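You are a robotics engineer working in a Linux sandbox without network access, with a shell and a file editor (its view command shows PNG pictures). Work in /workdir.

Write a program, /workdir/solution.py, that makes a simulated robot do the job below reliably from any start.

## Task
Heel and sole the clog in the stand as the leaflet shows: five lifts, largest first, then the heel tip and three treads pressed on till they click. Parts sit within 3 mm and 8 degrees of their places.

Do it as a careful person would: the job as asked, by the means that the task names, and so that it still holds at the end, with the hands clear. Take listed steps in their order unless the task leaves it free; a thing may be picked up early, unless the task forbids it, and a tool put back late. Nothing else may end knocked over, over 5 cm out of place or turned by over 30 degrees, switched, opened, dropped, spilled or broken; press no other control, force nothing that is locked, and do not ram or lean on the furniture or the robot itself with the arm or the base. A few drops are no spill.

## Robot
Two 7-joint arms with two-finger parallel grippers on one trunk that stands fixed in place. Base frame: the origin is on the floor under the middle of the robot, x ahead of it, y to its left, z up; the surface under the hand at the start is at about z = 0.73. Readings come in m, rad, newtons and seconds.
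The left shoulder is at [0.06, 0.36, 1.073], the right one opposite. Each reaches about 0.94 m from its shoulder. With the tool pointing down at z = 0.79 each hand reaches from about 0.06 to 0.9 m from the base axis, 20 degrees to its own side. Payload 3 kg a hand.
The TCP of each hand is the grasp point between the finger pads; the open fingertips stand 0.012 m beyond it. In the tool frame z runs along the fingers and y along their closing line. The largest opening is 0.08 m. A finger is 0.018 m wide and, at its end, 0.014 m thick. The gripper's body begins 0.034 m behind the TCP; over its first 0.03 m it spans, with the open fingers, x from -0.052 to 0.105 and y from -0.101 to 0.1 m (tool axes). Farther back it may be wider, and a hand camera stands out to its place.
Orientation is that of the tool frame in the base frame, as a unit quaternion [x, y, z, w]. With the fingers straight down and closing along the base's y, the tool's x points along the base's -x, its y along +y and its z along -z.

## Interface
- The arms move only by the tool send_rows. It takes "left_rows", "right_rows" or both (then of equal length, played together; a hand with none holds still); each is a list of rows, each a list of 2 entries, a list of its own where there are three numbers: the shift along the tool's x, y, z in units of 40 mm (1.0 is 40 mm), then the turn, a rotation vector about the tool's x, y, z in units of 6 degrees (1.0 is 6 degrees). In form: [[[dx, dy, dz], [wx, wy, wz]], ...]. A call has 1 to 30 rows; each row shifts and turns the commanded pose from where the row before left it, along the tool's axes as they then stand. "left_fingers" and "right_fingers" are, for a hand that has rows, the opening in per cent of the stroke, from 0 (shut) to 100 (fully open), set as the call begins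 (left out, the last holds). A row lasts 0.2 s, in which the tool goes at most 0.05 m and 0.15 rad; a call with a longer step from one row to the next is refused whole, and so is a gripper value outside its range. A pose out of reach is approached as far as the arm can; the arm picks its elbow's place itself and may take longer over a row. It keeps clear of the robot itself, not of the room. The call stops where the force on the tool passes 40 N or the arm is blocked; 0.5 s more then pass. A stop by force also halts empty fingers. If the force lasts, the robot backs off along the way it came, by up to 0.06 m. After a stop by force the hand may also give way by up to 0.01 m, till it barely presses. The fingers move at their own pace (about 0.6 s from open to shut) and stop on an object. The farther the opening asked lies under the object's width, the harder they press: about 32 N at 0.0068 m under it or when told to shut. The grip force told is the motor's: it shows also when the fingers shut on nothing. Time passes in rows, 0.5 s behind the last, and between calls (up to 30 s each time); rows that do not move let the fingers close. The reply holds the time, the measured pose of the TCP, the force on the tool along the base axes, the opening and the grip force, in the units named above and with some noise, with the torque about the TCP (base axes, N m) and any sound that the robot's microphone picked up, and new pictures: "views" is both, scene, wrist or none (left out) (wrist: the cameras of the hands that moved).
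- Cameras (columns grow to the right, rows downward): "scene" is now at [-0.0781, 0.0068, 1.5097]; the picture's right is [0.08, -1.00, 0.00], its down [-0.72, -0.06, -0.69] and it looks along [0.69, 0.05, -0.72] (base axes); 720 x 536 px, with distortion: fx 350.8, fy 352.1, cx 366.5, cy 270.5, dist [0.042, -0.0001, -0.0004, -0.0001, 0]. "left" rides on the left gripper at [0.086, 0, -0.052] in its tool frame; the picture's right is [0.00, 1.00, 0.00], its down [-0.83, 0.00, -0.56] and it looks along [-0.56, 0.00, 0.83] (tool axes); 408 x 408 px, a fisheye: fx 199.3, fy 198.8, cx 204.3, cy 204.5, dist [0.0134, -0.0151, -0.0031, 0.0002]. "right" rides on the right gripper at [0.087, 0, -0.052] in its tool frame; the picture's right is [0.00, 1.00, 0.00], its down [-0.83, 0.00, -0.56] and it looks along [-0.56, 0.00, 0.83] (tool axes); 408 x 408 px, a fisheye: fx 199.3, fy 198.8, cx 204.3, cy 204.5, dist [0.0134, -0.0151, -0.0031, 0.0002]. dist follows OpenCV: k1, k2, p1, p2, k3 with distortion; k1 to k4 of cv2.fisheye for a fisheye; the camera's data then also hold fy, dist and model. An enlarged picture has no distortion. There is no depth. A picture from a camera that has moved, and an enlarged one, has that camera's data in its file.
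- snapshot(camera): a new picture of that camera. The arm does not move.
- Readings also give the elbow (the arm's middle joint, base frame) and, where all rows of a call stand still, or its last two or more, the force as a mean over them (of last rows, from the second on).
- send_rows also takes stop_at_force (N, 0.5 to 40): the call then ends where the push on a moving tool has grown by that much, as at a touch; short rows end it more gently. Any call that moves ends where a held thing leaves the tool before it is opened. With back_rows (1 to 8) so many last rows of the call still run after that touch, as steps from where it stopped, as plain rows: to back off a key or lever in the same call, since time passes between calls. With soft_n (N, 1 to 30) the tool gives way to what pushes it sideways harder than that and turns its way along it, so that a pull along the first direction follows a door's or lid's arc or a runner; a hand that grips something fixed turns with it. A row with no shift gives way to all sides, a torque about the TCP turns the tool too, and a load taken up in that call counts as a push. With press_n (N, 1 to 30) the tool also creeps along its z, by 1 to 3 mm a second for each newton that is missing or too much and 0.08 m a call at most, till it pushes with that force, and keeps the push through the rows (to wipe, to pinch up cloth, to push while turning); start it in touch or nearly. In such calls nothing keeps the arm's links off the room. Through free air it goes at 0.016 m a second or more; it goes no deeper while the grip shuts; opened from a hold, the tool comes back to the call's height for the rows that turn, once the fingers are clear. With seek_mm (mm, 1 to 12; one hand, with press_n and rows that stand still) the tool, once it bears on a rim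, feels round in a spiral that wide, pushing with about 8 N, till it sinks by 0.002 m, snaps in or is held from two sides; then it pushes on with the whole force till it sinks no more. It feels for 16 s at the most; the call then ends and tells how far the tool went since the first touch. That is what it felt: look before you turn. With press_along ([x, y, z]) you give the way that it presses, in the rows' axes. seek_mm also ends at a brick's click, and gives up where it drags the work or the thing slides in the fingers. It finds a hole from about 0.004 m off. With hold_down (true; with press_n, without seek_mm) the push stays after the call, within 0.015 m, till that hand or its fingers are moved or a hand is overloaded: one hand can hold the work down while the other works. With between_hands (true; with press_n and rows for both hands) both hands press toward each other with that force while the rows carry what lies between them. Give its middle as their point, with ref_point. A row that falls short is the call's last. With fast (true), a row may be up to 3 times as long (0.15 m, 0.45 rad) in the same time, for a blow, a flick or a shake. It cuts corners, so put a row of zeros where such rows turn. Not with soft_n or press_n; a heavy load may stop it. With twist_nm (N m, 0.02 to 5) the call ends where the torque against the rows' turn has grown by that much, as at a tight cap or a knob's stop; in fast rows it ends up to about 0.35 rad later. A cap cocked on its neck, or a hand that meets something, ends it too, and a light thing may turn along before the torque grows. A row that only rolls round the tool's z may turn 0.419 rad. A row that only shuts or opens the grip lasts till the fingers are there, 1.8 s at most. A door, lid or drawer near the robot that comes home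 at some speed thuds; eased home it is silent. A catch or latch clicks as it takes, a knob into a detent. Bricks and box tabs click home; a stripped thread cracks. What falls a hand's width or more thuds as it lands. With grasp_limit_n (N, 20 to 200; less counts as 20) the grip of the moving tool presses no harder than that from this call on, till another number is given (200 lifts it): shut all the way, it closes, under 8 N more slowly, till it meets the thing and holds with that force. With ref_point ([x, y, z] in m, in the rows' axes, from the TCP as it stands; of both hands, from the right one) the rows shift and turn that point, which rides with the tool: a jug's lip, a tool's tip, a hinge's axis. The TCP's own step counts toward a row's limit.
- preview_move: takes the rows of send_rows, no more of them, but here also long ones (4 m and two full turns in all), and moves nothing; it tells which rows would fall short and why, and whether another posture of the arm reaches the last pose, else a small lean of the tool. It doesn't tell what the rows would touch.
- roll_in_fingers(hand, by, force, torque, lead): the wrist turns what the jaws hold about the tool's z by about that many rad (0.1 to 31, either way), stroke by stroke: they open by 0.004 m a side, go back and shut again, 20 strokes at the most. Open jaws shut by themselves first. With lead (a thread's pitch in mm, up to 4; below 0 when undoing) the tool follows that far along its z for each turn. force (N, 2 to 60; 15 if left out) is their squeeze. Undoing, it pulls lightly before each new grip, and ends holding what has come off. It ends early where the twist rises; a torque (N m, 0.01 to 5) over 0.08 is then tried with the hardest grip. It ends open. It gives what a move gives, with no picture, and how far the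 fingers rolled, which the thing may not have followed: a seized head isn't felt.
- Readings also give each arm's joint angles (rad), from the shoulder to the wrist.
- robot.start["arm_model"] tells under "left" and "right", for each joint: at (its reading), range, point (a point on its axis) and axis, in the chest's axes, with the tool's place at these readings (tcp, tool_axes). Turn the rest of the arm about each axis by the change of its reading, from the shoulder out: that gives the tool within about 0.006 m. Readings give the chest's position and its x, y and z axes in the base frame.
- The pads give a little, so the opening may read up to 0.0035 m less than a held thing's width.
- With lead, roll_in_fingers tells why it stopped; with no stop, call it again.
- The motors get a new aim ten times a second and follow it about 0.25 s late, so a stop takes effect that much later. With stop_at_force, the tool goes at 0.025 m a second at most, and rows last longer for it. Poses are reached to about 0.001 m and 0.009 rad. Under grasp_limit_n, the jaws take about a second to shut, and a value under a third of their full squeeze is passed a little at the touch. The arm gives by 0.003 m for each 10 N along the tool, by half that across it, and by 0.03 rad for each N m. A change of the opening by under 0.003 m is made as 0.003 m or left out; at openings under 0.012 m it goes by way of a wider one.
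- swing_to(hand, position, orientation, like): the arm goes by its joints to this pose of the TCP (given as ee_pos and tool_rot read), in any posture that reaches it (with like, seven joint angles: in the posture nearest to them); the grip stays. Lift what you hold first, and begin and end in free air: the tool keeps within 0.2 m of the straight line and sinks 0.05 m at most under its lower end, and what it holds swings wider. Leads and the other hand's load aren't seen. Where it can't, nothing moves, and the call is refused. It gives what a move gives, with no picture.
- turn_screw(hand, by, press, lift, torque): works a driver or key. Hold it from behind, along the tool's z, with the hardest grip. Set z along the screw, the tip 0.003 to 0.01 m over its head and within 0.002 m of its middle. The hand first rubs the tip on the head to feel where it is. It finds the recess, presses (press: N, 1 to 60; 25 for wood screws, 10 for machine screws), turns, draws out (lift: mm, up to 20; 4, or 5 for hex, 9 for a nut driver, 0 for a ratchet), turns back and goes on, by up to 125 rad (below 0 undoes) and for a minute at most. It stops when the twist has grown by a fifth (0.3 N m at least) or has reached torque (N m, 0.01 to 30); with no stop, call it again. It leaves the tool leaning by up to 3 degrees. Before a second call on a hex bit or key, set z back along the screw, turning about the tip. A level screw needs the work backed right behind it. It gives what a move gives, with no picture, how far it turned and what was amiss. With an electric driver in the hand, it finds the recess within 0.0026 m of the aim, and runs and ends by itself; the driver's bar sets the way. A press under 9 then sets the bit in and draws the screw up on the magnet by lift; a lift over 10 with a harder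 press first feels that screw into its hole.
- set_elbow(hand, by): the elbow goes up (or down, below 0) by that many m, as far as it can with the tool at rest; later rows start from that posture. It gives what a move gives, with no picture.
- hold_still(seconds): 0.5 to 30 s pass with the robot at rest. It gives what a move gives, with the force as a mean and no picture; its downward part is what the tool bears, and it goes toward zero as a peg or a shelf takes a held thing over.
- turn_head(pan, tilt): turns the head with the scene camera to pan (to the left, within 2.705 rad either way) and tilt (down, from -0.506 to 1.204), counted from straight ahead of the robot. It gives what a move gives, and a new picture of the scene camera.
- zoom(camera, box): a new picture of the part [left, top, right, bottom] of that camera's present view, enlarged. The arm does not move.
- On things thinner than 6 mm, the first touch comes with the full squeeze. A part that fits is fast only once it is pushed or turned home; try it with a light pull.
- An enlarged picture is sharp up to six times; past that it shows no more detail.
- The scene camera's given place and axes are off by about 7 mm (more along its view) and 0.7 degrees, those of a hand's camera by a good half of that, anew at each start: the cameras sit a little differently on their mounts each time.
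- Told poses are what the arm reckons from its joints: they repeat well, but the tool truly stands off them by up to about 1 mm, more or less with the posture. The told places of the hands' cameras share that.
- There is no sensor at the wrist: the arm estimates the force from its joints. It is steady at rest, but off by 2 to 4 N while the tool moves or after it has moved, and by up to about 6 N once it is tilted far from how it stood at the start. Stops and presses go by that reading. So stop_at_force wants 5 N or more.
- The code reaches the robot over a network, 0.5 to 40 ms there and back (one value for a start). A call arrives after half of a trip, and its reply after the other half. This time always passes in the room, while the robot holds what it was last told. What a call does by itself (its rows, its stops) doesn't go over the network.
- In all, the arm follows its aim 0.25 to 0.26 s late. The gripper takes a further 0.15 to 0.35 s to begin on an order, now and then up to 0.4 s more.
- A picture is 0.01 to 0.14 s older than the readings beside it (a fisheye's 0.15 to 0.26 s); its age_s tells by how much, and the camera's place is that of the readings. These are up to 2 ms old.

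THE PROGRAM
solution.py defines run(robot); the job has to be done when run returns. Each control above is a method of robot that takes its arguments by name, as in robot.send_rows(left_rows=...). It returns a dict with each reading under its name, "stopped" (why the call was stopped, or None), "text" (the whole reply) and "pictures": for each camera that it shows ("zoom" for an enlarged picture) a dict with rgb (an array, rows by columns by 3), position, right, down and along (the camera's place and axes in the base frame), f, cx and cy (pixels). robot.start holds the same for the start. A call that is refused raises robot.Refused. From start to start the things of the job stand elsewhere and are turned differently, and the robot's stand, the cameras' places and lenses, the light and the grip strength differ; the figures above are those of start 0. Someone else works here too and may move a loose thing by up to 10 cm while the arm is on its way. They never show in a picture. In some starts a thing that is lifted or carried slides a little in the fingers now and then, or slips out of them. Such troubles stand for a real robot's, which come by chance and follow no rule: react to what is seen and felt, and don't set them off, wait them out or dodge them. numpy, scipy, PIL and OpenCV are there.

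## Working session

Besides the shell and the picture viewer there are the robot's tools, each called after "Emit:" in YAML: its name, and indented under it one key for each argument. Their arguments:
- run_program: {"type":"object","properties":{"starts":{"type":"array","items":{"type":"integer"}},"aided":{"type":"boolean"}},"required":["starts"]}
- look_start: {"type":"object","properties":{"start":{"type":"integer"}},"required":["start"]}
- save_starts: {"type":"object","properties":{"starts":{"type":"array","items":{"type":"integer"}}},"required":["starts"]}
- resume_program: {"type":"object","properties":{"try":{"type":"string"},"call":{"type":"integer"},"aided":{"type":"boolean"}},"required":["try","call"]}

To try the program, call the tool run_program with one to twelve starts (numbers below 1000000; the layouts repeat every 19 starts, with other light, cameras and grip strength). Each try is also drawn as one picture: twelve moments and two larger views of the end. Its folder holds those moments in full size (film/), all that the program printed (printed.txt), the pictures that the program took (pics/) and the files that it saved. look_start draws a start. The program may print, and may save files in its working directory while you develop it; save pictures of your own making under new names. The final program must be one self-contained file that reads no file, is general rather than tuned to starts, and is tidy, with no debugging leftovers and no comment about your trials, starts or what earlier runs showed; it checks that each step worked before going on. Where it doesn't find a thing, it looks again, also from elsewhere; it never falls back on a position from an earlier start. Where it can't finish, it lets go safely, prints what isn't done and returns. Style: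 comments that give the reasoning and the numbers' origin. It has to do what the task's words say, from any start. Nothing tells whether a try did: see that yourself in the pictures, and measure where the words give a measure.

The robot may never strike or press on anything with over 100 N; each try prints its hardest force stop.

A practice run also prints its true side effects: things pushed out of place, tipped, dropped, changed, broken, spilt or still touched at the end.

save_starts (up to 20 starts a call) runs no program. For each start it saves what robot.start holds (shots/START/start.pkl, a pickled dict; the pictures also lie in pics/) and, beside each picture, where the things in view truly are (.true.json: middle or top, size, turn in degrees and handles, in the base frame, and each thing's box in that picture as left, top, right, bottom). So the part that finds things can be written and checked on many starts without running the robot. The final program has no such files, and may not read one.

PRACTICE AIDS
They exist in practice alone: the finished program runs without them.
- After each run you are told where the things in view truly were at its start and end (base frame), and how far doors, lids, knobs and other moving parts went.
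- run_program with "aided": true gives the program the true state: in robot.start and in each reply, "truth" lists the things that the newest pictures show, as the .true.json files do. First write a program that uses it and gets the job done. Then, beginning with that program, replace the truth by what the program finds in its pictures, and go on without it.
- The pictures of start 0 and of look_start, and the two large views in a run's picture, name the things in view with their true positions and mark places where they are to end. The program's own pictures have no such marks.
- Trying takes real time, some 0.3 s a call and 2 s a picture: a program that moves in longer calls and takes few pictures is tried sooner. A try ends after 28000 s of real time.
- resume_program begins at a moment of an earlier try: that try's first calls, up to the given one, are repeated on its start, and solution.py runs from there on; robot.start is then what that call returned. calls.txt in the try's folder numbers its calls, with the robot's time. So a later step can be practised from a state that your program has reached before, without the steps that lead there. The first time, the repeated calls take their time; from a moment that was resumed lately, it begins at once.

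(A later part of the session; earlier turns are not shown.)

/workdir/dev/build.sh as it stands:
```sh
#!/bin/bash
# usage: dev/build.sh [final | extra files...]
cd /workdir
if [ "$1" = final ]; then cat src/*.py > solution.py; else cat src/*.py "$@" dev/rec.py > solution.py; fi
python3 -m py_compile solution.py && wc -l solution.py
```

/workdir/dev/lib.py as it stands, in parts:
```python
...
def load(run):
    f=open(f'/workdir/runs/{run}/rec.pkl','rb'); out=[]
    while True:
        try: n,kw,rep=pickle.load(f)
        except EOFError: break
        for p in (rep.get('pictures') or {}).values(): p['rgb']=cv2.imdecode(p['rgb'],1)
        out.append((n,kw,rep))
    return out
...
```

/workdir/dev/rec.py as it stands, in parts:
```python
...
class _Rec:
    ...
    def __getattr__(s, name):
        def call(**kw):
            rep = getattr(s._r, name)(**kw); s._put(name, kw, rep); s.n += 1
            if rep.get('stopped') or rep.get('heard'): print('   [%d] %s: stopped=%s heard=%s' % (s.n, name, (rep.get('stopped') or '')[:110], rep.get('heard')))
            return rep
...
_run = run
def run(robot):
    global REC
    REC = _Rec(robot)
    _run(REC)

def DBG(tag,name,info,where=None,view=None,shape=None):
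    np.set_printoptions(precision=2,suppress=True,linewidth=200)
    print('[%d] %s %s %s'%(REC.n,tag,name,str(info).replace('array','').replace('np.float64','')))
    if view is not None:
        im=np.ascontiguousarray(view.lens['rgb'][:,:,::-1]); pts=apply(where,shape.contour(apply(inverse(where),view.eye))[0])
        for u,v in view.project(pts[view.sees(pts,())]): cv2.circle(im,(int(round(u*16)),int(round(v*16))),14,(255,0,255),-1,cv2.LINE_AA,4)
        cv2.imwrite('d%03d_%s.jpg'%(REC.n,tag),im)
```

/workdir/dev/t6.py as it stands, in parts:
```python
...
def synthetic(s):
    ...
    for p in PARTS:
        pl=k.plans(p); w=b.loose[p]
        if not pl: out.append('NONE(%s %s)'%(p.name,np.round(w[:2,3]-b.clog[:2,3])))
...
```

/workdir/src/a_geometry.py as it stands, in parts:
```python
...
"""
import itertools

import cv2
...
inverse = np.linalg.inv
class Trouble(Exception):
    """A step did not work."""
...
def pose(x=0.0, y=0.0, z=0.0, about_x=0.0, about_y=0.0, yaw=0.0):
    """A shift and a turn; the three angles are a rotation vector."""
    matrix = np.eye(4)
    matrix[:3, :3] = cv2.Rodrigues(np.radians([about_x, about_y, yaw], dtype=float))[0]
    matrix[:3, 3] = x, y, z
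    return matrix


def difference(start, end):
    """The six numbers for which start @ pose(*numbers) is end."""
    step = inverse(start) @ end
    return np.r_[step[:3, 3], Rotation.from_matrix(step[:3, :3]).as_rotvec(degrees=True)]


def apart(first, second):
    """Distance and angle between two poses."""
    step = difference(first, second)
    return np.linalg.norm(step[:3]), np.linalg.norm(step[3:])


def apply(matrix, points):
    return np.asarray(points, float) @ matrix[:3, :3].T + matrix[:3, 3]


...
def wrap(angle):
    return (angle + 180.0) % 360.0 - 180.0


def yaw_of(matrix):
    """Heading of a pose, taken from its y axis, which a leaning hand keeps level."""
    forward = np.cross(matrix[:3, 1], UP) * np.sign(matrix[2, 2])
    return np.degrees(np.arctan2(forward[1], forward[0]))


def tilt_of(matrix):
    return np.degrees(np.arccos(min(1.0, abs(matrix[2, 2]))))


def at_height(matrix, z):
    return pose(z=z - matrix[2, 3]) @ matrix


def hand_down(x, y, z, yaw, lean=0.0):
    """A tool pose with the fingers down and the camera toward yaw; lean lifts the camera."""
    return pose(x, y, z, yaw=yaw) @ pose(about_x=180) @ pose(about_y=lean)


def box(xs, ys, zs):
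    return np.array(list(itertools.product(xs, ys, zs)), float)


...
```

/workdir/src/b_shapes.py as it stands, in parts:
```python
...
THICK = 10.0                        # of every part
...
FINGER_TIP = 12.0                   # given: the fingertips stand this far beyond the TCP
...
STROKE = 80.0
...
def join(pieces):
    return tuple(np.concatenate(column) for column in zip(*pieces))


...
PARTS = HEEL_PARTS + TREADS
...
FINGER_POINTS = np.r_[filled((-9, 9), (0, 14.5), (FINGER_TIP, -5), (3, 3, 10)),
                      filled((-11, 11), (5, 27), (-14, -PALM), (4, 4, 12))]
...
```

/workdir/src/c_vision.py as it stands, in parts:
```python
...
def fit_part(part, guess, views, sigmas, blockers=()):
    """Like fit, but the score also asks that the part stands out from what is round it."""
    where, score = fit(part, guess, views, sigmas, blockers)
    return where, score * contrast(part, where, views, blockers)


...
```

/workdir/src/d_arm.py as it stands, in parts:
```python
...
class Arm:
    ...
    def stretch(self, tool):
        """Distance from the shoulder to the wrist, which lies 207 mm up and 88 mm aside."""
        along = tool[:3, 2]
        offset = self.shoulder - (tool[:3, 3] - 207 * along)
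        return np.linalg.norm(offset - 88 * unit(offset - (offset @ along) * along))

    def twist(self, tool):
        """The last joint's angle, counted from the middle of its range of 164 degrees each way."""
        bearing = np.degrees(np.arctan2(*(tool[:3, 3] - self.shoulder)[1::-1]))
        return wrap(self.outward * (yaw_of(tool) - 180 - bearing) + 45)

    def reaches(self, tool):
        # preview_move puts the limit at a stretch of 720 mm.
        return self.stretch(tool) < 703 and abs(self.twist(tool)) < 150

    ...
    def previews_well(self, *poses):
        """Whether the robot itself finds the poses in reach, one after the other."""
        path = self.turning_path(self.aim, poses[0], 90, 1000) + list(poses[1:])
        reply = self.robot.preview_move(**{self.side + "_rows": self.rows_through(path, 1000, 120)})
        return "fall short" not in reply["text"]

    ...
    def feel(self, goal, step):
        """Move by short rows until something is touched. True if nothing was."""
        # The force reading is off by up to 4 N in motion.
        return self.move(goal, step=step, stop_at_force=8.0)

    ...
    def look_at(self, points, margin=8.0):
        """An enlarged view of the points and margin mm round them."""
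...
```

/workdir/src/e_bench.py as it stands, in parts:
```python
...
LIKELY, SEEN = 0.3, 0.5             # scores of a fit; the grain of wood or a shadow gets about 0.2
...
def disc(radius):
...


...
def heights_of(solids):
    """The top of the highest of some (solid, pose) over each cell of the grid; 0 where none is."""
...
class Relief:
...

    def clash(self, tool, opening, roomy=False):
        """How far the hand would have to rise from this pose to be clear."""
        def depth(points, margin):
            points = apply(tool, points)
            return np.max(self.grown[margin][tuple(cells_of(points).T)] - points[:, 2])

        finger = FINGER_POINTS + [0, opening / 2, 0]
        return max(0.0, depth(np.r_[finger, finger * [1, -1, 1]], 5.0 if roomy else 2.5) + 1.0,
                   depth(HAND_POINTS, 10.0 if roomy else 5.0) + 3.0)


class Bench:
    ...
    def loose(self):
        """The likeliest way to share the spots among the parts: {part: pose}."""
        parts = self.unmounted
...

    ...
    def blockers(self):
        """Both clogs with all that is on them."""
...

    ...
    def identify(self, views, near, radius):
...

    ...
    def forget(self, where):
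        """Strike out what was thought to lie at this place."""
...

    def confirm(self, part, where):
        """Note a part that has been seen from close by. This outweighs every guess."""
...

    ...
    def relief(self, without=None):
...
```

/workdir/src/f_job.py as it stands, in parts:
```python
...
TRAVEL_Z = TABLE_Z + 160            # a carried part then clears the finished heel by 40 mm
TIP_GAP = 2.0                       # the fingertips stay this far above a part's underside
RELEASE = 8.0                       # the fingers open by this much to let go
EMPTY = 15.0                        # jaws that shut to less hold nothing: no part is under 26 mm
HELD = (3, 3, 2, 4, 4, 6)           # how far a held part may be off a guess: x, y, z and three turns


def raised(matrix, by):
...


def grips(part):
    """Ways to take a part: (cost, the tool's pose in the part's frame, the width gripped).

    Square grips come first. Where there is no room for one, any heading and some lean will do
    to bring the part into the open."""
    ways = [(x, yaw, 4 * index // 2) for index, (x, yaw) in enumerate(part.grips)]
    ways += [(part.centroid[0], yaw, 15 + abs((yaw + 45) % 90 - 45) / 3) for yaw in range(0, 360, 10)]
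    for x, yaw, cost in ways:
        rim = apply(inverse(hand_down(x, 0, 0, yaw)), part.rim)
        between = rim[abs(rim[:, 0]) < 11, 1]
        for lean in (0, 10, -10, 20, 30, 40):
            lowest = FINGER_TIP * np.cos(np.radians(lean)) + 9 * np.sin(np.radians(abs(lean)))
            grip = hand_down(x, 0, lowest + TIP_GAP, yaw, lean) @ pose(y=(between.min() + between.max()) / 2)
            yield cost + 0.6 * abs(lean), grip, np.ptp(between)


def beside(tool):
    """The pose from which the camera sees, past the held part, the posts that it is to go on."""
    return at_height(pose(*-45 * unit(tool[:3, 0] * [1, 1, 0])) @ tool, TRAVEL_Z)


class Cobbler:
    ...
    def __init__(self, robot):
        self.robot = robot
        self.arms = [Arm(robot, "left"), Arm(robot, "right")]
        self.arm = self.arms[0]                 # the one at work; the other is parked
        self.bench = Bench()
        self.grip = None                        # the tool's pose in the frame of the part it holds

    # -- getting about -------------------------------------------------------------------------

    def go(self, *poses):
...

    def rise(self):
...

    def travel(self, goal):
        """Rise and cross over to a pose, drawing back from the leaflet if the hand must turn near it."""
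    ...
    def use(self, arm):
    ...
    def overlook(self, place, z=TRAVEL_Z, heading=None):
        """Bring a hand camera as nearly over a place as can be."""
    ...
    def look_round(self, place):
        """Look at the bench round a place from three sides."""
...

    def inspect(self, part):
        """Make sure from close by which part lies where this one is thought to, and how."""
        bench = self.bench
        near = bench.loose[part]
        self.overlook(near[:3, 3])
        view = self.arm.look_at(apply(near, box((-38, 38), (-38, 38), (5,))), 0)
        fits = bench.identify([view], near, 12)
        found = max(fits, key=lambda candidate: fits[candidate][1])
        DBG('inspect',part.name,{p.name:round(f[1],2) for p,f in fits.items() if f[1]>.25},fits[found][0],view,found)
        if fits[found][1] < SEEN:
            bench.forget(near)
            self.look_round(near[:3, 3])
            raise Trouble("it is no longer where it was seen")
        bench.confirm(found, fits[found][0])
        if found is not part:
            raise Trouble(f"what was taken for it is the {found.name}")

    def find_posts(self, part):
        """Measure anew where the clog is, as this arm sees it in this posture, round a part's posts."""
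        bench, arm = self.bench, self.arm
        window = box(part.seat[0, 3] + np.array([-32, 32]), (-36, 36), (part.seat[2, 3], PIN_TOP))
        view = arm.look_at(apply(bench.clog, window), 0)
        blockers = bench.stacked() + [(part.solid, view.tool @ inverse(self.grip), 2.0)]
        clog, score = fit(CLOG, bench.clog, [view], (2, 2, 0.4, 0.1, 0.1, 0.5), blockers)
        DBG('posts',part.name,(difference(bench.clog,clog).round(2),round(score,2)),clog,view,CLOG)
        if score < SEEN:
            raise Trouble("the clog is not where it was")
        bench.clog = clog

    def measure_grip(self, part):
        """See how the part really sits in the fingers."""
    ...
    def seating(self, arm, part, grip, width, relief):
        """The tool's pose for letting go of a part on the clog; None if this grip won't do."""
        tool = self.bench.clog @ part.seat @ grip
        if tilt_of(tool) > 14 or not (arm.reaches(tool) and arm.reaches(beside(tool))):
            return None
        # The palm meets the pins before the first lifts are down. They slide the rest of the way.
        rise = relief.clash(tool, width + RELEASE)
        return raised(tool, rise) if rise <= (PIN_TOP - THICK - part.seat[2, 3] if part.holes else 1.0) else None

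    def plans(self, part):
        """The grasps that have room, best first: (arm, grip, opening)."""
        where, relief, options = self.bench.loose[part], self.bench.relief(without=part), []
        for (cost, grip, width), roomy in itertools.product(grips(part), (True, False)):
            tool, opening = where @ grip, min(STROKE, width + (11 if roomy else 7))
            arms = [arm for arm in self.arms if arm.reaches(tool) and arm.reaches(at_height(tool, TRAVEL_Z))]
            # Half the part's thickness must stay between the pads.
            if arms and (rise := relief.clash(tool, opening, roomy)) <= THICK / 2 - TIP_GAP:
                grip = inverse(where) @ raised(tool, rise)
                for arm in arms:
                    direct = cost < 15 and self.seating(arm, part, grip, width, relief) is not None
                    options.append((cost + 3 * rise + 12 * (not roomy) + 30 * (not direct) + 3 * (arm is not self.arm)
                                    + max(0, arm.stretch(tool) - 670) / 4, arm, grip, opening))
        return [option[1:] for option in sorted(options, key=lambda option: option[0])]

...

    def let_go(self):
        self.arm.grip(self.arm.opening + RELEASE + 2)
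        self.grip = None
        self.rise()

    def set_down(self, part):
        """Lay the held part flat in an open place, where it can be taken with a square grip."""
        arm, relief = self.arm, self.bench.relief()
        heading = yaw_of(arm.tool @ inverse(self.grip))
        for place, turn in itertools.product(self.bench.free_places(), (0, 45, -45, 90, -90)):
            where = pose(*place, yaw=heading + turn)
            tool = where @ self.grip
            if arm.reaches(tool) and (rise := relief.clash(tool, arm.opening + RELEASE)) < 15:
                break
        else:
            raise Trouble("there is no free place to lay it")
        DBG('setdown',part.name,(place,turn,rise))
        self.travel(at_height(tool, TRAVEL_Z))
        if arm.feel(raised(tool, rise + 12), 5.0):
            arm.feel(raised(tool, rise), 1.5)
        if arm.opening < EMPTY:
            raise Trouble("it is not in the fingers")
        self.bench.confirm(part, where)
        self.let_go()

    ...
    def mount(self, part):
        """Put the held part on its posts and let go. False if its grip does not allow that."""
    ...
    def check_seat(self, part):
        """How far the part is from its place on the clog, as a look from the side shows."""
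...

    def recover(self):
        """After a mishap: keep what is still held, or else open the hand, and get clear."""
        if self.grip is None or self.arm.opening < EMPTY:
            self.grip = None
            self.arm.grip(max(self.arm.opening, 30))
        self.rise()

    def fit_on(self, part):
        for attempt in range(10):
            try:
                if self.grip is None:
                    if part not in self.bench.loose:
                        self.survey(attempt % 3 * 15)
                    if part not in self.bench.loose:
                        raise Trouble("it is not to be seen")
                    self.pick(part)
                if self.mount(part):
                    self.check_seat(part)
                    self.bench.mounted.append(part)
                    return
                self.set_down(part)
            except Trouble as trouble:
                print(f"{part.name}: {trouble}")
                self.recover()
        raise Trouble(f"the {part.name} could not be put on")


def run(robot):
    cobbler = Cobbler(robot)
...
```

```bash
cd /workdir && cat > dev/t10.py <<'E'
from t6 import *
def grips2(part):
    for yaw,dx in itertools.product(range(0,360,5),(0,-5,5,-10,10)):
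        frame=hand_down(*part.centroid,yaw)@pose(x=dx)
        rim=apply(inverse(frame),part.rim); nrm=part.outward@frame[:3,:3]
        s=np.flatnonzero(abs(rim[:,0])<9)
        lo,hi=s[rim[s,1].argmin()],s[rim[s,1].argmax()]
        width=rim[hi,1]-rim[lo,1]
        skew=max(np.degrees(np.arccos(min(1,abs(nrm[i,1])))) if abs(rim[i,0])>7.4 else 0 for i in (lo,hi))
        if skew>22: continue
        w=np.ptp(rim[abs(rim[:,0])<11,1])
        for lean in (0,10,-10,20,-20,30,40,50):
            lowest=FINGER_TIP*np.cos(np.radians(lean))+9*np.sin(np.radians(abs(lean)))
            g=raised(frame@pose(y=(rim[hi,1]+rim[lo,1])/2),lowest+TIP_GAP)@pose(about_y=lean)
            for dy in (0,-8,8,-16,16):
                if w+2*abs(dy)+7<=80: yield (yaw,dx,lean,dy,round(skew)),g@pose(y=dy),w+2*abs(dy)+7
for s,i in ((3,3),(7,3),(7,5),(13,3),(13,5),(18,4),(5,8),(11,3),(12,5),(0,6),(10,8)):
    k,T=synthetic(s); b=k.bench
    for p in PARTS[:i]:
        w=b.loose[p]; b.bare|=cv2.dilate(heights_of([(p.solid,w)]),disc(8))>0; b.forget(w); b.mounted.append(p)
    p=PARTS[i]; w=b.loose[p]; rel=b.relief(without=p); res=[]; t=time.time()
    for info,g,o in grips2(p):
        tool=w@g; st=[(round(a.stretch(tool)),a.side[0]) for a in k.arms if abs(a.twist(tool))<150 and a.stretch(tool)<716]
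        if st: res.append((round(rel.clash(tool,o),1),round(rel.clash(tool,min(80,o+4),True),1),min(st),info))
    res.sort(key=lambda r:(max(r[0],3),r[1]))
    print(s,p.name,w[:2,3],b.clog[:2,3],len(res),'ok',sum(r[0]<=3 for r in res),'roomy',sum(r[1]<=3 for r in res),'%.1fs'%(time.time()-t))
    for r in res[:4]: print('    ',str(r).replace('np.float64',''))
E
cd dev && python3 t10.py
```

```text
3 small lift [782.92  -9.01] [675.  30.] 1822 ok 10 roomy 1 1.1s
     (0.0, 0.0, (708, 'l'), (290, 5, 10, -8, 20))
     (0.0, (9.7), (713, 'l'), (285, 10, 10, -8, 15))
     (0.0, (9.7), (703, 'l'), (290, 0, 10, -8, 20))
     (0.0, (9.7), (708, 'l'), (290, 5, 10, 0, 20))
7 small lift [828.1  -21.99] [ 725. -120.] 839 ok 51 roomy 22 0.8s
     (0.0, 0.0, (714, 'r'), (230, 10, 20, 0, 2))
     (0.0, 0.0, (713, 'r'), (235, 10, 20, 0, 1))
     (0.0, 0.0, (714, 'r'), (235, 10, 20, -8, 1))
     (0.0, 0.0, (711, 'r'), (235, 10, 20, 8, 1))
7 heel tip [ 888.13 -109.71] [ 725. -120.] 367 ok 98 roomy 54 0.7s
     (0.0, 0.0, (716, 'r'), (90, 0, 30, 8, 0))
     (0.0, 0.0, (710, 'r'), (90, 0, 40, 0, 0))
     (0.0, 0.0, (715, 'r'), (90, 0, 40, -8, 0))
     (0.0, 0.0, (712, 'r'), (90, -5, 30, 8, 0))
13 small lift [665.48 -78.05] [575. -70.] 5644 ok 49 roomy 3 2.0s
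     ((0.8), (1.2), (642, 'r'), (165, 0, -20, 0, 15))
     ((0.8), (2.5), (641, 'r'), (160, 5, -20, 0, 20))
     ((0.8), (2.5), (647, 'r'), (165, 0, -20, -8, 15))
     ((1.8), (3.1), (647, 'r'), (340, -5, 20, 8, 20))
13 heel tip [ 675.53 -139.7 ] [575. -70.] 6174 ok 2 roomy 0 2.2s
     (0.0, (26.5), (576, 'r'), (330, 5, 10, -8, 6))
     (0.0, (35.0), (586, 'r'), (340, -10, 0, -16, 20))
     ((3.5), (26.5), (570, 'r'), (330, 5, 10, 0, 6))
     ((7.8), (43.5), (563, 'r'), (330, 5, 10, 8, 6))
18 smallest lift [770.52 167.  ] [575. -70.] 3367 ok 152 roomy 69 1.5s
     (0.0, 0.0, (585, 'l'), (340, 0, 50, 8, 20))
     (0.0, 0.0, (581, 'l'), (340, -5, 50, 0, 20))
     (0.0, 0.0, (582, 'l'), (340, -5, 50, -8, 20))
     (0.0, 0.0, (580, 'l'), (340, -5, 50, 8, 20))
5 front tread [ 664. -270.] [625. -70.] 3785 ok 18 roomy 1 1.4s
     (0.0, 0.0, (511, 'r'), (345, 0, -10, 0, 0))
     (0.0, (5.0), (532, 'r'), (345, 5, 0, 0, 21))
     (0.0, (9.7), (514, 'r'), (350, -5, -10, 0, 4))
     ((1.1), (15.1), (496, 'r'), (165, 5, 20, 0, 9))
11 small lift [795.26 -66.28] [675. -20.] 2098 ok 37 roomy 2 1.1s
     (0.0, 0.0, (715, 'r'), (270, -10, 0, -8, 6))
     (0.0, 0.0, (693, 'r'), (275, -10, 10, -8, 5))
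     (0.0, (8.3), (699, 'r'), (270, -5, 10, -8, 0))
     (0.0, (9.7), (705, 'r'), (265, 0, 10, -8, 5))
12 heel tip [744.55 -85.38] [625. -20.] 4981 ok 40 roomy 0 2.0s
     ((1.1), (23.9), (629, 'r'), (190, 5, 20, 0, 10))
     ((1.1), (23.9), (636, 'r'), (190, 5, 20, -8, 10))
     ((1.1), (23.9), (643, 'r'), (190, 5, 20, -16, 10))
     (0.0, (25.4), (657, 'r'), (185, 0, 10, -16, 5))
0 toe plate [ 657. -158.] [625.  30.] 6303 ok 20 roomy 0 2.3s
     (0.0, (18.8), (575, 'r'), (55, 5, 10, 0, 0))
     (0.0, (18.8), (570, 'r'), (55, 5, 10, -8, 0))
     (0.0, (22.8), (482, 'r'), (290, -5, 50, 16, 20))
     (0.0, (22.8), (478, 'r'), (290, -10, 50, 16, 20))
10 front tread [ 610. -158.] [575.  30.] 4750 ok 69 roomy 4 1.8s
     (0.0, 0.0, (506, 'r'), (105, 0, 0, -8, 15))
     (0.0, 0.0, (500, 'r'), (105, 0, 0, -16, 15))
     (0.0, 0.0, (504, 'r'), (110, -5, 0, -16, 20))
     (0.0, (0.1), (689, 'l'), (350, -10, 50, 0, 4))
```

```bash
cd /workdir && python3 - <<'E'
import sys; sys.path.insert(0,'/workdir/dev')
from lib import *
calls=load('013_start9')
print(calls[0][2]['arm_model']['left']['range'], calls[0][2]['arm_model']['right']['range'])
for side in ('left','right'):
    last=None
    for i,(n,kw,r) in enumerate(calls[:215]):
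        if side+'_rows' in kw and n=='send_rows':
            j=np.array(r[side+'_joint angles'])
            if last is None or abs(j-last).max()>0.5: print(side,i,np.round(1000*np.array(r[side+'_ee_pos'])),j,np.round(1000*np.array(r[side+'_elbow']))); last=j
print(calls[30][2]['text'])
E
```

```text
[[-2.86234, 2.86234], [-1.72788, 1.72788], [-2.86234, 2.86234], [0.10472, 3.03687], [-2.86234, 2.86234], [-0.57596, 3.12414], [-3.64774, 2.07694]] [[-2.86234, 2.86234], [-1.72788, 1.72788], [-2.86234, 2.86234], [0.10472, 3.03687], [-2.86234, 2.86234], [-0.57596, 3.12414], [-3.64774, 2.07694]]
left 1 [ 380.  479. 1000.] [-0.15 -0.57 -0.22  2.81 -0.15  0.9  -0.24] [ -44.  363. 1382.]
left 17 [ 585.   93. 1040.] [ 0.23  0.16  0.25  1.96 -0.04  1.03  0.5 ] [ 180.  311. 1373.]
left 21 [495. 392. 950.] [-0.03 -0.14 -0.04  2.58 -0.01  0.7  -0.07] [  98.  365. 1397.]
left 23 [630. 393. 949.] [-0.09  0.22  0.03  2.12 -0.02  0.81 -3.09] [ 209.  370. 1363.]
left 32 [662. 213. 890.] [ 0.33  0.45 -0.1   1.96  0.08  0.74 -1.24] [ 261.  299. 1323.]
left 55 [509. 310. 889.] [ 0.17  0.05 -0.06  2.56  0.    0.54 -2.51] [ 157.  348. 1385.]
left 59 [580. 354. 889.] [ 0.41  0.23 -0.39  2.33  0.15  0.6   0.65] [ 205.  331. 1364.]
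left 69 [576.  65. 890.] [ 0.44  0.38  0.08  2.05 -0.03  0.71 -1.03] [ 233.  271. 1335.]
left 83 [420. 189. 890.] [ 0.29 -0.09  0.15  2.73  0.03  0.5  -2.19] [ 108.  332. 1395.]
left 87 [485. 228. 890.] [ 0.14  0.01  0.16  2.65 -0.07  0.37  0.96] [ 141.  335. 1389.]
left 97 [524. 140. 890.] [ 0.04  0.21  0.4   2.34 -0.12  0.62 -1.86] [ 199.  323. 1366.]
left 98 [532. 118. 890.] [-0.03  0.26  0.5   2.29 -0.21  0.62 -2.52] [ 213.  325. 1360.]
left 116 [728. 146. 890.] [ 0.47  0.61 -0.17  1.74  0.09  0.64  0.19] [ 287.  261. 1286.]
left 126 [575.  64. 890.] [ 0.21  0.37  0.29  2.12  0.1   0.59 -1.17] [ 240.  297. 1338.]
left 137 [630. 304. 890.] [-0.15  0.34  0.25  2.13 -0.13  0.68 -2.42] [ 242.  367. 1344.]
left 141 [696. 343. 890.] [ 0.3   0.51 -0.29  1.88  0.19  0.79  0.46] [ 280.  317. 1311.]
left 151 [551. 143. 889.] [ 0.12  0.26  0.29  2.27 -0.13  0.62 -2.17] [ 213.  318. 1359.]
left 168 [667.  55. 890.] [ 0.24  0.62  0.26  1.68 -0.2   0.87 -2.19] [ 297.  280. 1284.]
left 177 [533. 120. 890.] [ 0.06  0.23  0.4   2.33 -0.21  0.55 -2.68] [ 205.  319. 1363.]
left 183 [403.  46. 890.] [ 0.36  0.06  0.35  2.61 -0.68  0.33 -1.76] [ 139.  300. 1384.]
left 184 [403.  46. 760.] [ 0.55  0.47  0.08  2.4  -1.44  0.2  -1.07] [ 241.  241. 1317.]
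left 188 [403.  46. 890.] [ 0.37  0.05  0.34  2.61 -0.68  0.33 -1.76] [ 138.  300. 1384.]
left 189 [341.  89. 890.] [ 0.44 -0.11  0.34  2.75  0.08  0.5  -2.96] [  86.  317. 1396.]
left 193 [406.  42. 890.] [ 0.4   0.09  0.34  2.5  -0.07  0.56 -0.74] [ 148.  293. 1380.]
left 204 [380. 480. 999.] [-0.28 -0.56 -0.08  2.81 -0.06  0.89 -0.32] [ -35.  340. 1385.]
right 2 [ 380. -480. 1000.] [-0.08 -0.58 -0.29  2.81 -0.2   0.9  -0.2 ] [ -48. -375. 1381.]
right 4 [ 585.  -28. 1040.] [ 0.36  0.25  0.23  1.83 -0.06  1.07  0.61] [ 200. -288. 1359.]
right 6 [494. -98. 951.] [ 0.32  0.05  0.22  2.35 -0.02  0.74  0.56] [ 146. -312. 1384.]
right 10 [ 630. -328.  951.] [ 0.02  0.22  0.04  2.12 -0.01  0.81 -2.97] [ 208. -354. 1364.]
right 15 [ 379. -480.  999.] [-0.24 -0.56 -0.13  2.81 -0.09  0.89 -0.29] [ -38. -347. 1384.]
right 205 [ 670. -271.  889.] [ 0.1   0.44  0.05  1.96 -0.04  0.74 -2.44] [ 268. -335. 1324.]
right 207 [ 820. -311.  958.] [ 0.29  0.85 -0.37  1.13  0.29  1.22 -0.06] [ 344. -305. 1225.]
right 209 [ 700. -242.  958.] [ 0.22  0.42 -0.04  1.79  0.02  0.93 -1.92] [ 260. -319. 1328.]
right 211 [ 736. -372.  958.] [ 0.5   0.58 -0.62  1.66  0.39  1.02  0.88] [ 285. -292. 1300.]
every row is in reach
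```

```bash
cd /workdir && python3 - <<'E'
s=open('src/f_job.py').read()

a=s.index('def grips(part):'); b=s.index('def beside(tool):')
s=s[:a]+'''@functools.cache
def grips(part):
    """Ways to take a part: (cost, the tool's pose in the part's frame, the width between the jaws).

    Only square grips will do to mount it. Where there is no room for one, any grip that friction
    holds will do to bring it into the open."""
    ways = [(2 * index, hand_down(x, 0, 0, yaw)) for index, (x, yaw) in enumerate(part.grips)]
    ways += [(OBLIQUE + abs(aside), hand_down(*part.centroid, yaw) @ pose(x=aside))
             for yaw in range(0, 360, 5) for aside in (0, -5, 5, -10, 10)]
    result = []
    for cost, frame in ways:
        rim, outward = apply(inverse(frame), part.rim), part.outward @ frame[:3, :3]
        between = np.flatnonzero(abs(rim[:, 0]) < 9)
        touched = between[[rim[between, 1].argmin(), rim[between, 1].argmax()]]
        # Where the edge of a pad bears on a slanting side, it tends to squeeze the part out.
        slant = np.max(np.degrees(np.arcsin(abs(outward[touched, 0]))) * (abs(rim[touched, 0]) > 7.4))
        if slant < 22:
            width = np.ptp(rim[abs(rim[:, 0]) < 11, 1])
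            for lean in (0, 10, -10, 20, -20, 30, 40, 50):
                lowest = FINGER_TIP * np.cos(np.radians(lean)) + 9 * np.sin(np.radians(abs(lean)))
                grip = raised(frame @ pose(y=rim[touched, 1].mean(), about_y=lean), lowest + TIP_GAP)
                result.append((cost + slant / 2 * (cost >= OBLIQUE) + 0.6 * abs(lean), cost < OBLIQUE, grip, width))
    return result


def is_square(part, grip):
    return any(abs(wrap(yaw_of(grip) - yaw)) < 6 and np.hypot(grip[0, 3] - x, grip[1, 3]) < 8 for x, yaw in part.grips)


'''+s[b:]
s=s.replace('''HELD = (3, 3, 2, 4, 4, 6)           # how far a held part may be off a guess: x, y, z and three turns
''','''HELD = (3, 3, 1.0, 3, 3, 6)         # how far a held part may be off a guess: x, y, z and three turns
OBLIQUE, DETOUR = 15, 30            # costs of a grip that isn't square, and of having to grip anew
''')

a=s.index('    def inspect(self, part):'); b=s.index('    def find_posts(self, part):')
s=s[:a]+'''    def inspect(self, part):
        """See from close by what lies where this part is thought to. True if it is the part."""
        bench = self.bench
        near = bench.loose[part]
        self.overlook(near[:3, 3])
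        view = self.arm.look_at(apply(near, box((-38, 38), (-38, 38), (5,))), 0)
        fits = bench.identify([view], near, 12)
        found = max(fits, key=lambda candidate: fits[candidate][1])
        DBG('inspect',part.name,{p.name:round(f[1],2) for p,f in fits.items() if f[1]>.25},fits[found][0],view,found)
        bench.forget(near)
        if fits[found][1] > SEEN:
            bench.confirm(found, fits[found][0])
        return found is part and fits[found][1] > SEEN

    def locate(self, part):
        """Find a part: where it was seen, then round the place where it was last, then everywhere."""
        bench = self.bench
        last = self.lost_at if self.lost_at is not None else bench.loose[part][:3, 3] if part in bench.loose else None
        searches = [] if self.lost_at is not None else [lambda: None]
        if last is not None:
            searches.append(lambda: self.look_round(last))
        self.lost_at = None
        for search in searches + [self.survey]:
            search()
            while part in bench.loose:
                if self.inspect(part):
                    return
        raise Trouble("it is not to be seen")

'''+s[b:]

a=s.index('    def plans(self, part):'); b=s.index('    def let_go(self):')
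s=s[:a]+'''    def plans(self, part, where):
        """The grasps that have room, best first: (cost, arm, grip, opening, shift along the jaws).

        With the jaws wider, the hand can stand to one side; they then draw the part to their middle."""
        relief = self.bench.relief(without=part)
        untried = sorted(((cost + abs(aside) / 2 + 12 * (not roomy) + DETOUR * (not square), square, grip, width, aside, roomy)
                          for cost, square, grip, width in grips(part)
                          for aside in (0, -8, 8, -16, 16) for roomy in (True, False)), key=lambda way: way[0])
        found = []
        for cost, square, grip, width, aside, roomy in untried:
            # The cost of a way can only grow when it is tried, so no later one beats these.
            found.sort(key=lambda plan: plan[0])
            while found and found[0][0] <= cost:
                yield found.pop(0)
            tool, opening = where @ grip @ pose(y=aside), width + 2 * abs(aside) + (11 if roomy else 7)
            if opening > STROKE or not (arms := [arm for arm in self.arms if arm.reaches(tool)]):
                continue
            # Half the part's thickness must stay between the pads.
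            if (rise := relief.clash(tool, opening, roomy, width)) <= THICK / 2 - TIP_GAP:
                grip = inverse(where) @ raised(where @ grip, rise)
                for arm in arms:
                    detour = square and self.seating(arm, part, grip, width, relief) is None
                    found.append((cost + 3 * rise + DETOUR * detour + 3 * (arm is not self.arm)
                                  + max(0, arm.stretch(tool) - 670) / 4, arm, grip, opening, aside))
        yield from sorted(found, key=lambda plan: plan[0])

    def pick(self, part):
        bench = self.bench
        self.locate(part)
        where = bench.loose[part]
        for _, arm, grip, opening, aside in itertools.islice(self.plans(part, where), 30):
            stance = grip @ pose(y=aside)
            if arm.previews_well(at_height(where @ stance, TRAVEL_Z), where @ stance):
                break
        else:
            self.look_round(where[:3, 3])
            raise Trouble("there is no room for the hand round it")
        DBG('plan',part.name,(arm.side,'cost',round(_),'yaw',round(yaw_of(grip)),'tilt',round(tilt_of(grip)),round(opening),aside,grip[:3,3].round(1)))
        self.use(arm)
        arm.grip(opening)
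        self.travel(at_height(where @ stance, TRAVEL_Z))
        if not arm.feel(raised(where @ stance, 22), 5.0):
            raise Trouble("the hand met something on its way down")
        # A last look, for someone may have moved it meanwhile.
        view = arm.look_at(apply(where, part.solid.corners))
        seen, score = fit_part(part, where, [view], (3, 3, 0.7, 1.5, 1.5, 5), bench.blockers())
        DBG('last',part.name,(difference(where,seen).round(2),round(score,2)),seen,view,part)
        if score < 0.4 or apart(where, seen)[0] > 5:
            raise Trouble("it has moved")
        tool = pose(*(seen - where)[:3, 3]) @ where @ pose(yaw=difference(where, seen)[5]) @ stance
        if not (arm.feel(raised(tool, 14), 4.0) and arm.feel(tool, 2.0)) and arm.tool[2, 3] > tool[2, 3] + 3:
            raise Trouble("the fingers met something beside it")
        arm.grip(0)
        if arm.opening < EMPTY:
            raise Trouble("the fingers shut on nothing")
        self.grip = inverse(seen) @ arm.tool @ pose(y=-aside)
        SQ(part,self.grip,arm)
        bench.forget(where)
        self.go(raised(arm.aim, 20))
        self.rise()
        self.measure_grip(part)

'''+s[b:]

s=s.replace('''            if arm.reaches(tool) and (rise := relief.clash(tool, arm.opening + RELEASE)) < 15:
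                break''','''            if arm.reaches(tool) and (rise := relief.clash(tool, arm.opening + RELEASE)) < 15 \\
                    and next(self.plans(part, where), [DETOUR])[0] < DETOUR:
                break''')
s=s.replace('''        if tilt_of(tool) > 14 or not''','''        if tilt_of(tool) > 14 or not is_square(part, grip) or not''')

a=s.index('    def recover(self):'); b=s.index('def run(robot):')
s=s[:a]+'''    def recover(self):
        """After a mishap: keep what is still held, or else open the hand, and get clear."""
        if self.grip is None or self.arm.opening < EMPTY:
            if self.grip is not None:
                self.lost_at = self.arm.tool[:3, 3]
                DBG('LOST','',self.lost_at.round())
            self.grip = None
            self.arm.grip(max(self.arm.opening, 30))
        self.rise()

    def fit_on(self, part):
        for attempt in range(6):
            try:
                if self.grip is None:
                    self.pick(part)
                if self.mount(part):
                    self.check_seat(part)
                    self.bench.mounted.append(part)
                    return
                self.set_down(part)
            except Trouble as trouble:
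                print(f"{part.name}: {trouble}")
                self.recover()
                if 'not to be seen' in str(trouble): break
        raise Trouble(f"the {part.name} could not be put on")


'''+s[b:]
s=s.replace('''frame of the part it holds
''','''frame of the part it holds
        self.lost_at = None                     # where a part slipped out, till it is looked for
''')
open('src/f_job.py','w').write(s)

s=open('src/a_geometry.py').read()
s=s.replace('import itertools\n','import functools\nimport itertools\n')
open('src/a_geometry.py','w').write(s)

s=open('src/e_bench.py').read()
s=s.replace('''    def clash(self, tool, opening, roomy=False):
        """How far the hand would have to rise from this pose to be clear."""''','''    def clash(self, tool, opening, roomy=False, shut_to=np.inf):
        """How far the hand would have to rise from this pose to be clear, also while it shuts."""''')
s=s.replace('''        finger = FINGER_POINTS + [0, opening / 2, 0]
''','''        gaps = [opening, *np.arange(opening, min(shut_to, opening), -20)[1:]]
        finger = np.concatenate([FINGER_POINTS + [0, gap / 2, 0] for gap in gaps])
''')
open('src/e_bench.py','w').write(s)

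s=open('src/d_arm.py').read()
s=s.replace('self.stretch(tool) < 703','self.stretch(tool) < 714')
open('src/d_arm.py','w').write(s)

s=open('dev/rec.py').read()
s=s.replace('''    if view is not None:
''','''    if view is not None:
        with open('dbg.pkl','ab') as f: _pickle.dump(dict(n=REC.n,tag=tag,name=name,where=where,camera=view.camera,tool=view.tool,opening=view.opening,side=view.arm.side,mount=view.arm.mount),f)
''')
s+='''
def SQ(part,grip,arm):
    w=arm.tool@inverse(grip); v=arm.look_at(apply(w,part.solid.corners),7)
    DBG('shut',part.name,arm.opening,v.tool@inverse(grip),v,part)
'''
open('dev/rec.py','w').write(s)

s=open('dev/t6.py').read()
a=s.index("        pl=k.plans(p)"); b=s.index("        b.bare|=")
s=s[:a]+'''        w=b.loose[p]; pl=next(k.plans(p,w),None)
        if not pl: out.append('NONE(%s %s)'%(p.name,np.round(w[:2,3]-b.clog[:2,3])))
        else:
            c,a,g,o,dy=pl; k.arm=a
            out.append('%s%d/%d%s(%d)'%(a.side[0],(yaw_of(g)+.5)%360,tilt_of(g)+.5,'%+d'%dy if dy else '',c))
'''+s[b:]
open('dev/t6.py','w').write(s)
E
python3 dev/t6.py
```

```text
0 l180/0(2) l90/0(4) l180/0(2) l180/10-8(15) l90/20(48) l180/0(2) r50/0(61) r90/0(0) r0/0(3) 1.7s
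1 r90/0(12) l35/10(63) l270/10(12) r90/20(57) l180/0(5) r250/0-8(62) r25/0(45) r90/0(0) r0/0(2) 1.0s
2 l180/0(2) l90/0(4) l180/0(2) r0/10(9) r0/0(0) r320/0(57) r90/0(0) r90/0(0) r0/0(0) 0.6s
3 l90/0(4) l310/0(54) l180/0(2) l290/10-8(79) l180/0(2) l90/10(19) r270/0(5) r90/0(0) r0/0(0) 1.1s
4 l90/0(4) l90/0(4) l180/0(2) l0/0(30) l270/10(22) r50/0(48) r90/0(0) r90/0(0) r180/0(32) 0.5s
5 l90/0+8(20) l180/10-8(24) l180/0(2) l270/0(8) l0/20(42) r0/10-8(14) r90/0(0) r90/0(0) r345/10(51) 0.5s
6 l90/0(6) l180/0(2) l180/0(2) l270/10(22) l180/0(2) l0/20(51) r270/0(5) r90/0(5) r0/10(18) 0.4s
7 l90/10(16) l180/0(2) l270/10(12) r260/20+8(77) l270/10-8(25) r90/40(70) r90/0(0) r270/0(2) r0/0(4) 1.0s
8 l180/0(2) l180/10(8) l180/0(2) l305/0(57) l40/0(45) l180/0-8(6) r270/0(6) r15/0(45) r0/0(0) 0.7s
9 l180/0(2) l180/0(2) r0/0(3) l180/0(5) l120/0(45) l90/10(24) l90/0(0) l90/0+8(4) r0/0(3) 0.5s
10 l180/0(2) l180/0+8(18) l180/0(2) l180/10(21) l180/0(2) l45/0(45) r90/0(23) r140/0(45) r105/0-8(56) 0.6s
11 l180/10(12) l90/0(4) l90/10+8(23) r270/10(63) l90/0(7) l180/0-8(15) l90/0(0) r15/0(48) r0/0(4) 0.7s
12 l270/10(12) l180/0(2) l180/0(2) l90/0(4) l180/0(2) r180/0-16(55) r90/0(0) r270/0(2) r0/0(0) 0.5s
13 l180/0(2) l180/10(8) l180/0(2) r170/10-8(70) l180/10(11) r330/10-8(77) r90/0(0) r90/0(0) r0/0(0) 2.7s
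14 l180/0(2) l0/10(36) l180/0(2) l180/10(8) l180/0(8) l180/10-8(12) r55/0-8(57) r270/0(2) r325/0(45) 0.6s
15 l180/0(2) l90/0(4) l180/0(2) r0/0(3) l0/30(51) r0/10-8(25) r35/0+8(49) r90/0(0) r0/0(0) 0.5s
16 l90/0(4) l180/0(2) l90/0(4) l90/10(10) l0/20(42) r0/10+16(29) r90/0(0) r90/0(0) r0/0(5) 0.5s
17 l270/0(6) l180/0(4) l180/10(8) l125/0(45) l180/0(2) l185/0(62) l175/10(64) l90/0(0) l215/0(45) 1.5s
18 l180/0(2) l270/0(6) l180/0(2) r270/10(15) l90/20-8(60) r135/0+8(52) r90/0(0) r90/0(0) r0/0(3) 0.7s
```

```bash
cd /workdir && python3 - <<'E'
s=open('dev/rec.py').read()
s=s.replace("print('   [%d] %s: stopped","_log('   [%d] %s: stopped").replace("    print('[%d] %s %s %s'","    _log('[%d] %s %s %s'")
s+='''
def _log(t):
    with open('log.txt','a') as f: f.write(t+'\\n')
_print=print
def print(*a):
    t=' '.join(map(str,a)); _log('PRINT '+t)
    if 'ot done' in t: _print(t)
'''
open('dev/rec.py','w').write(s)
E
dev/build.sh
```

```text
1545 solution.py
```

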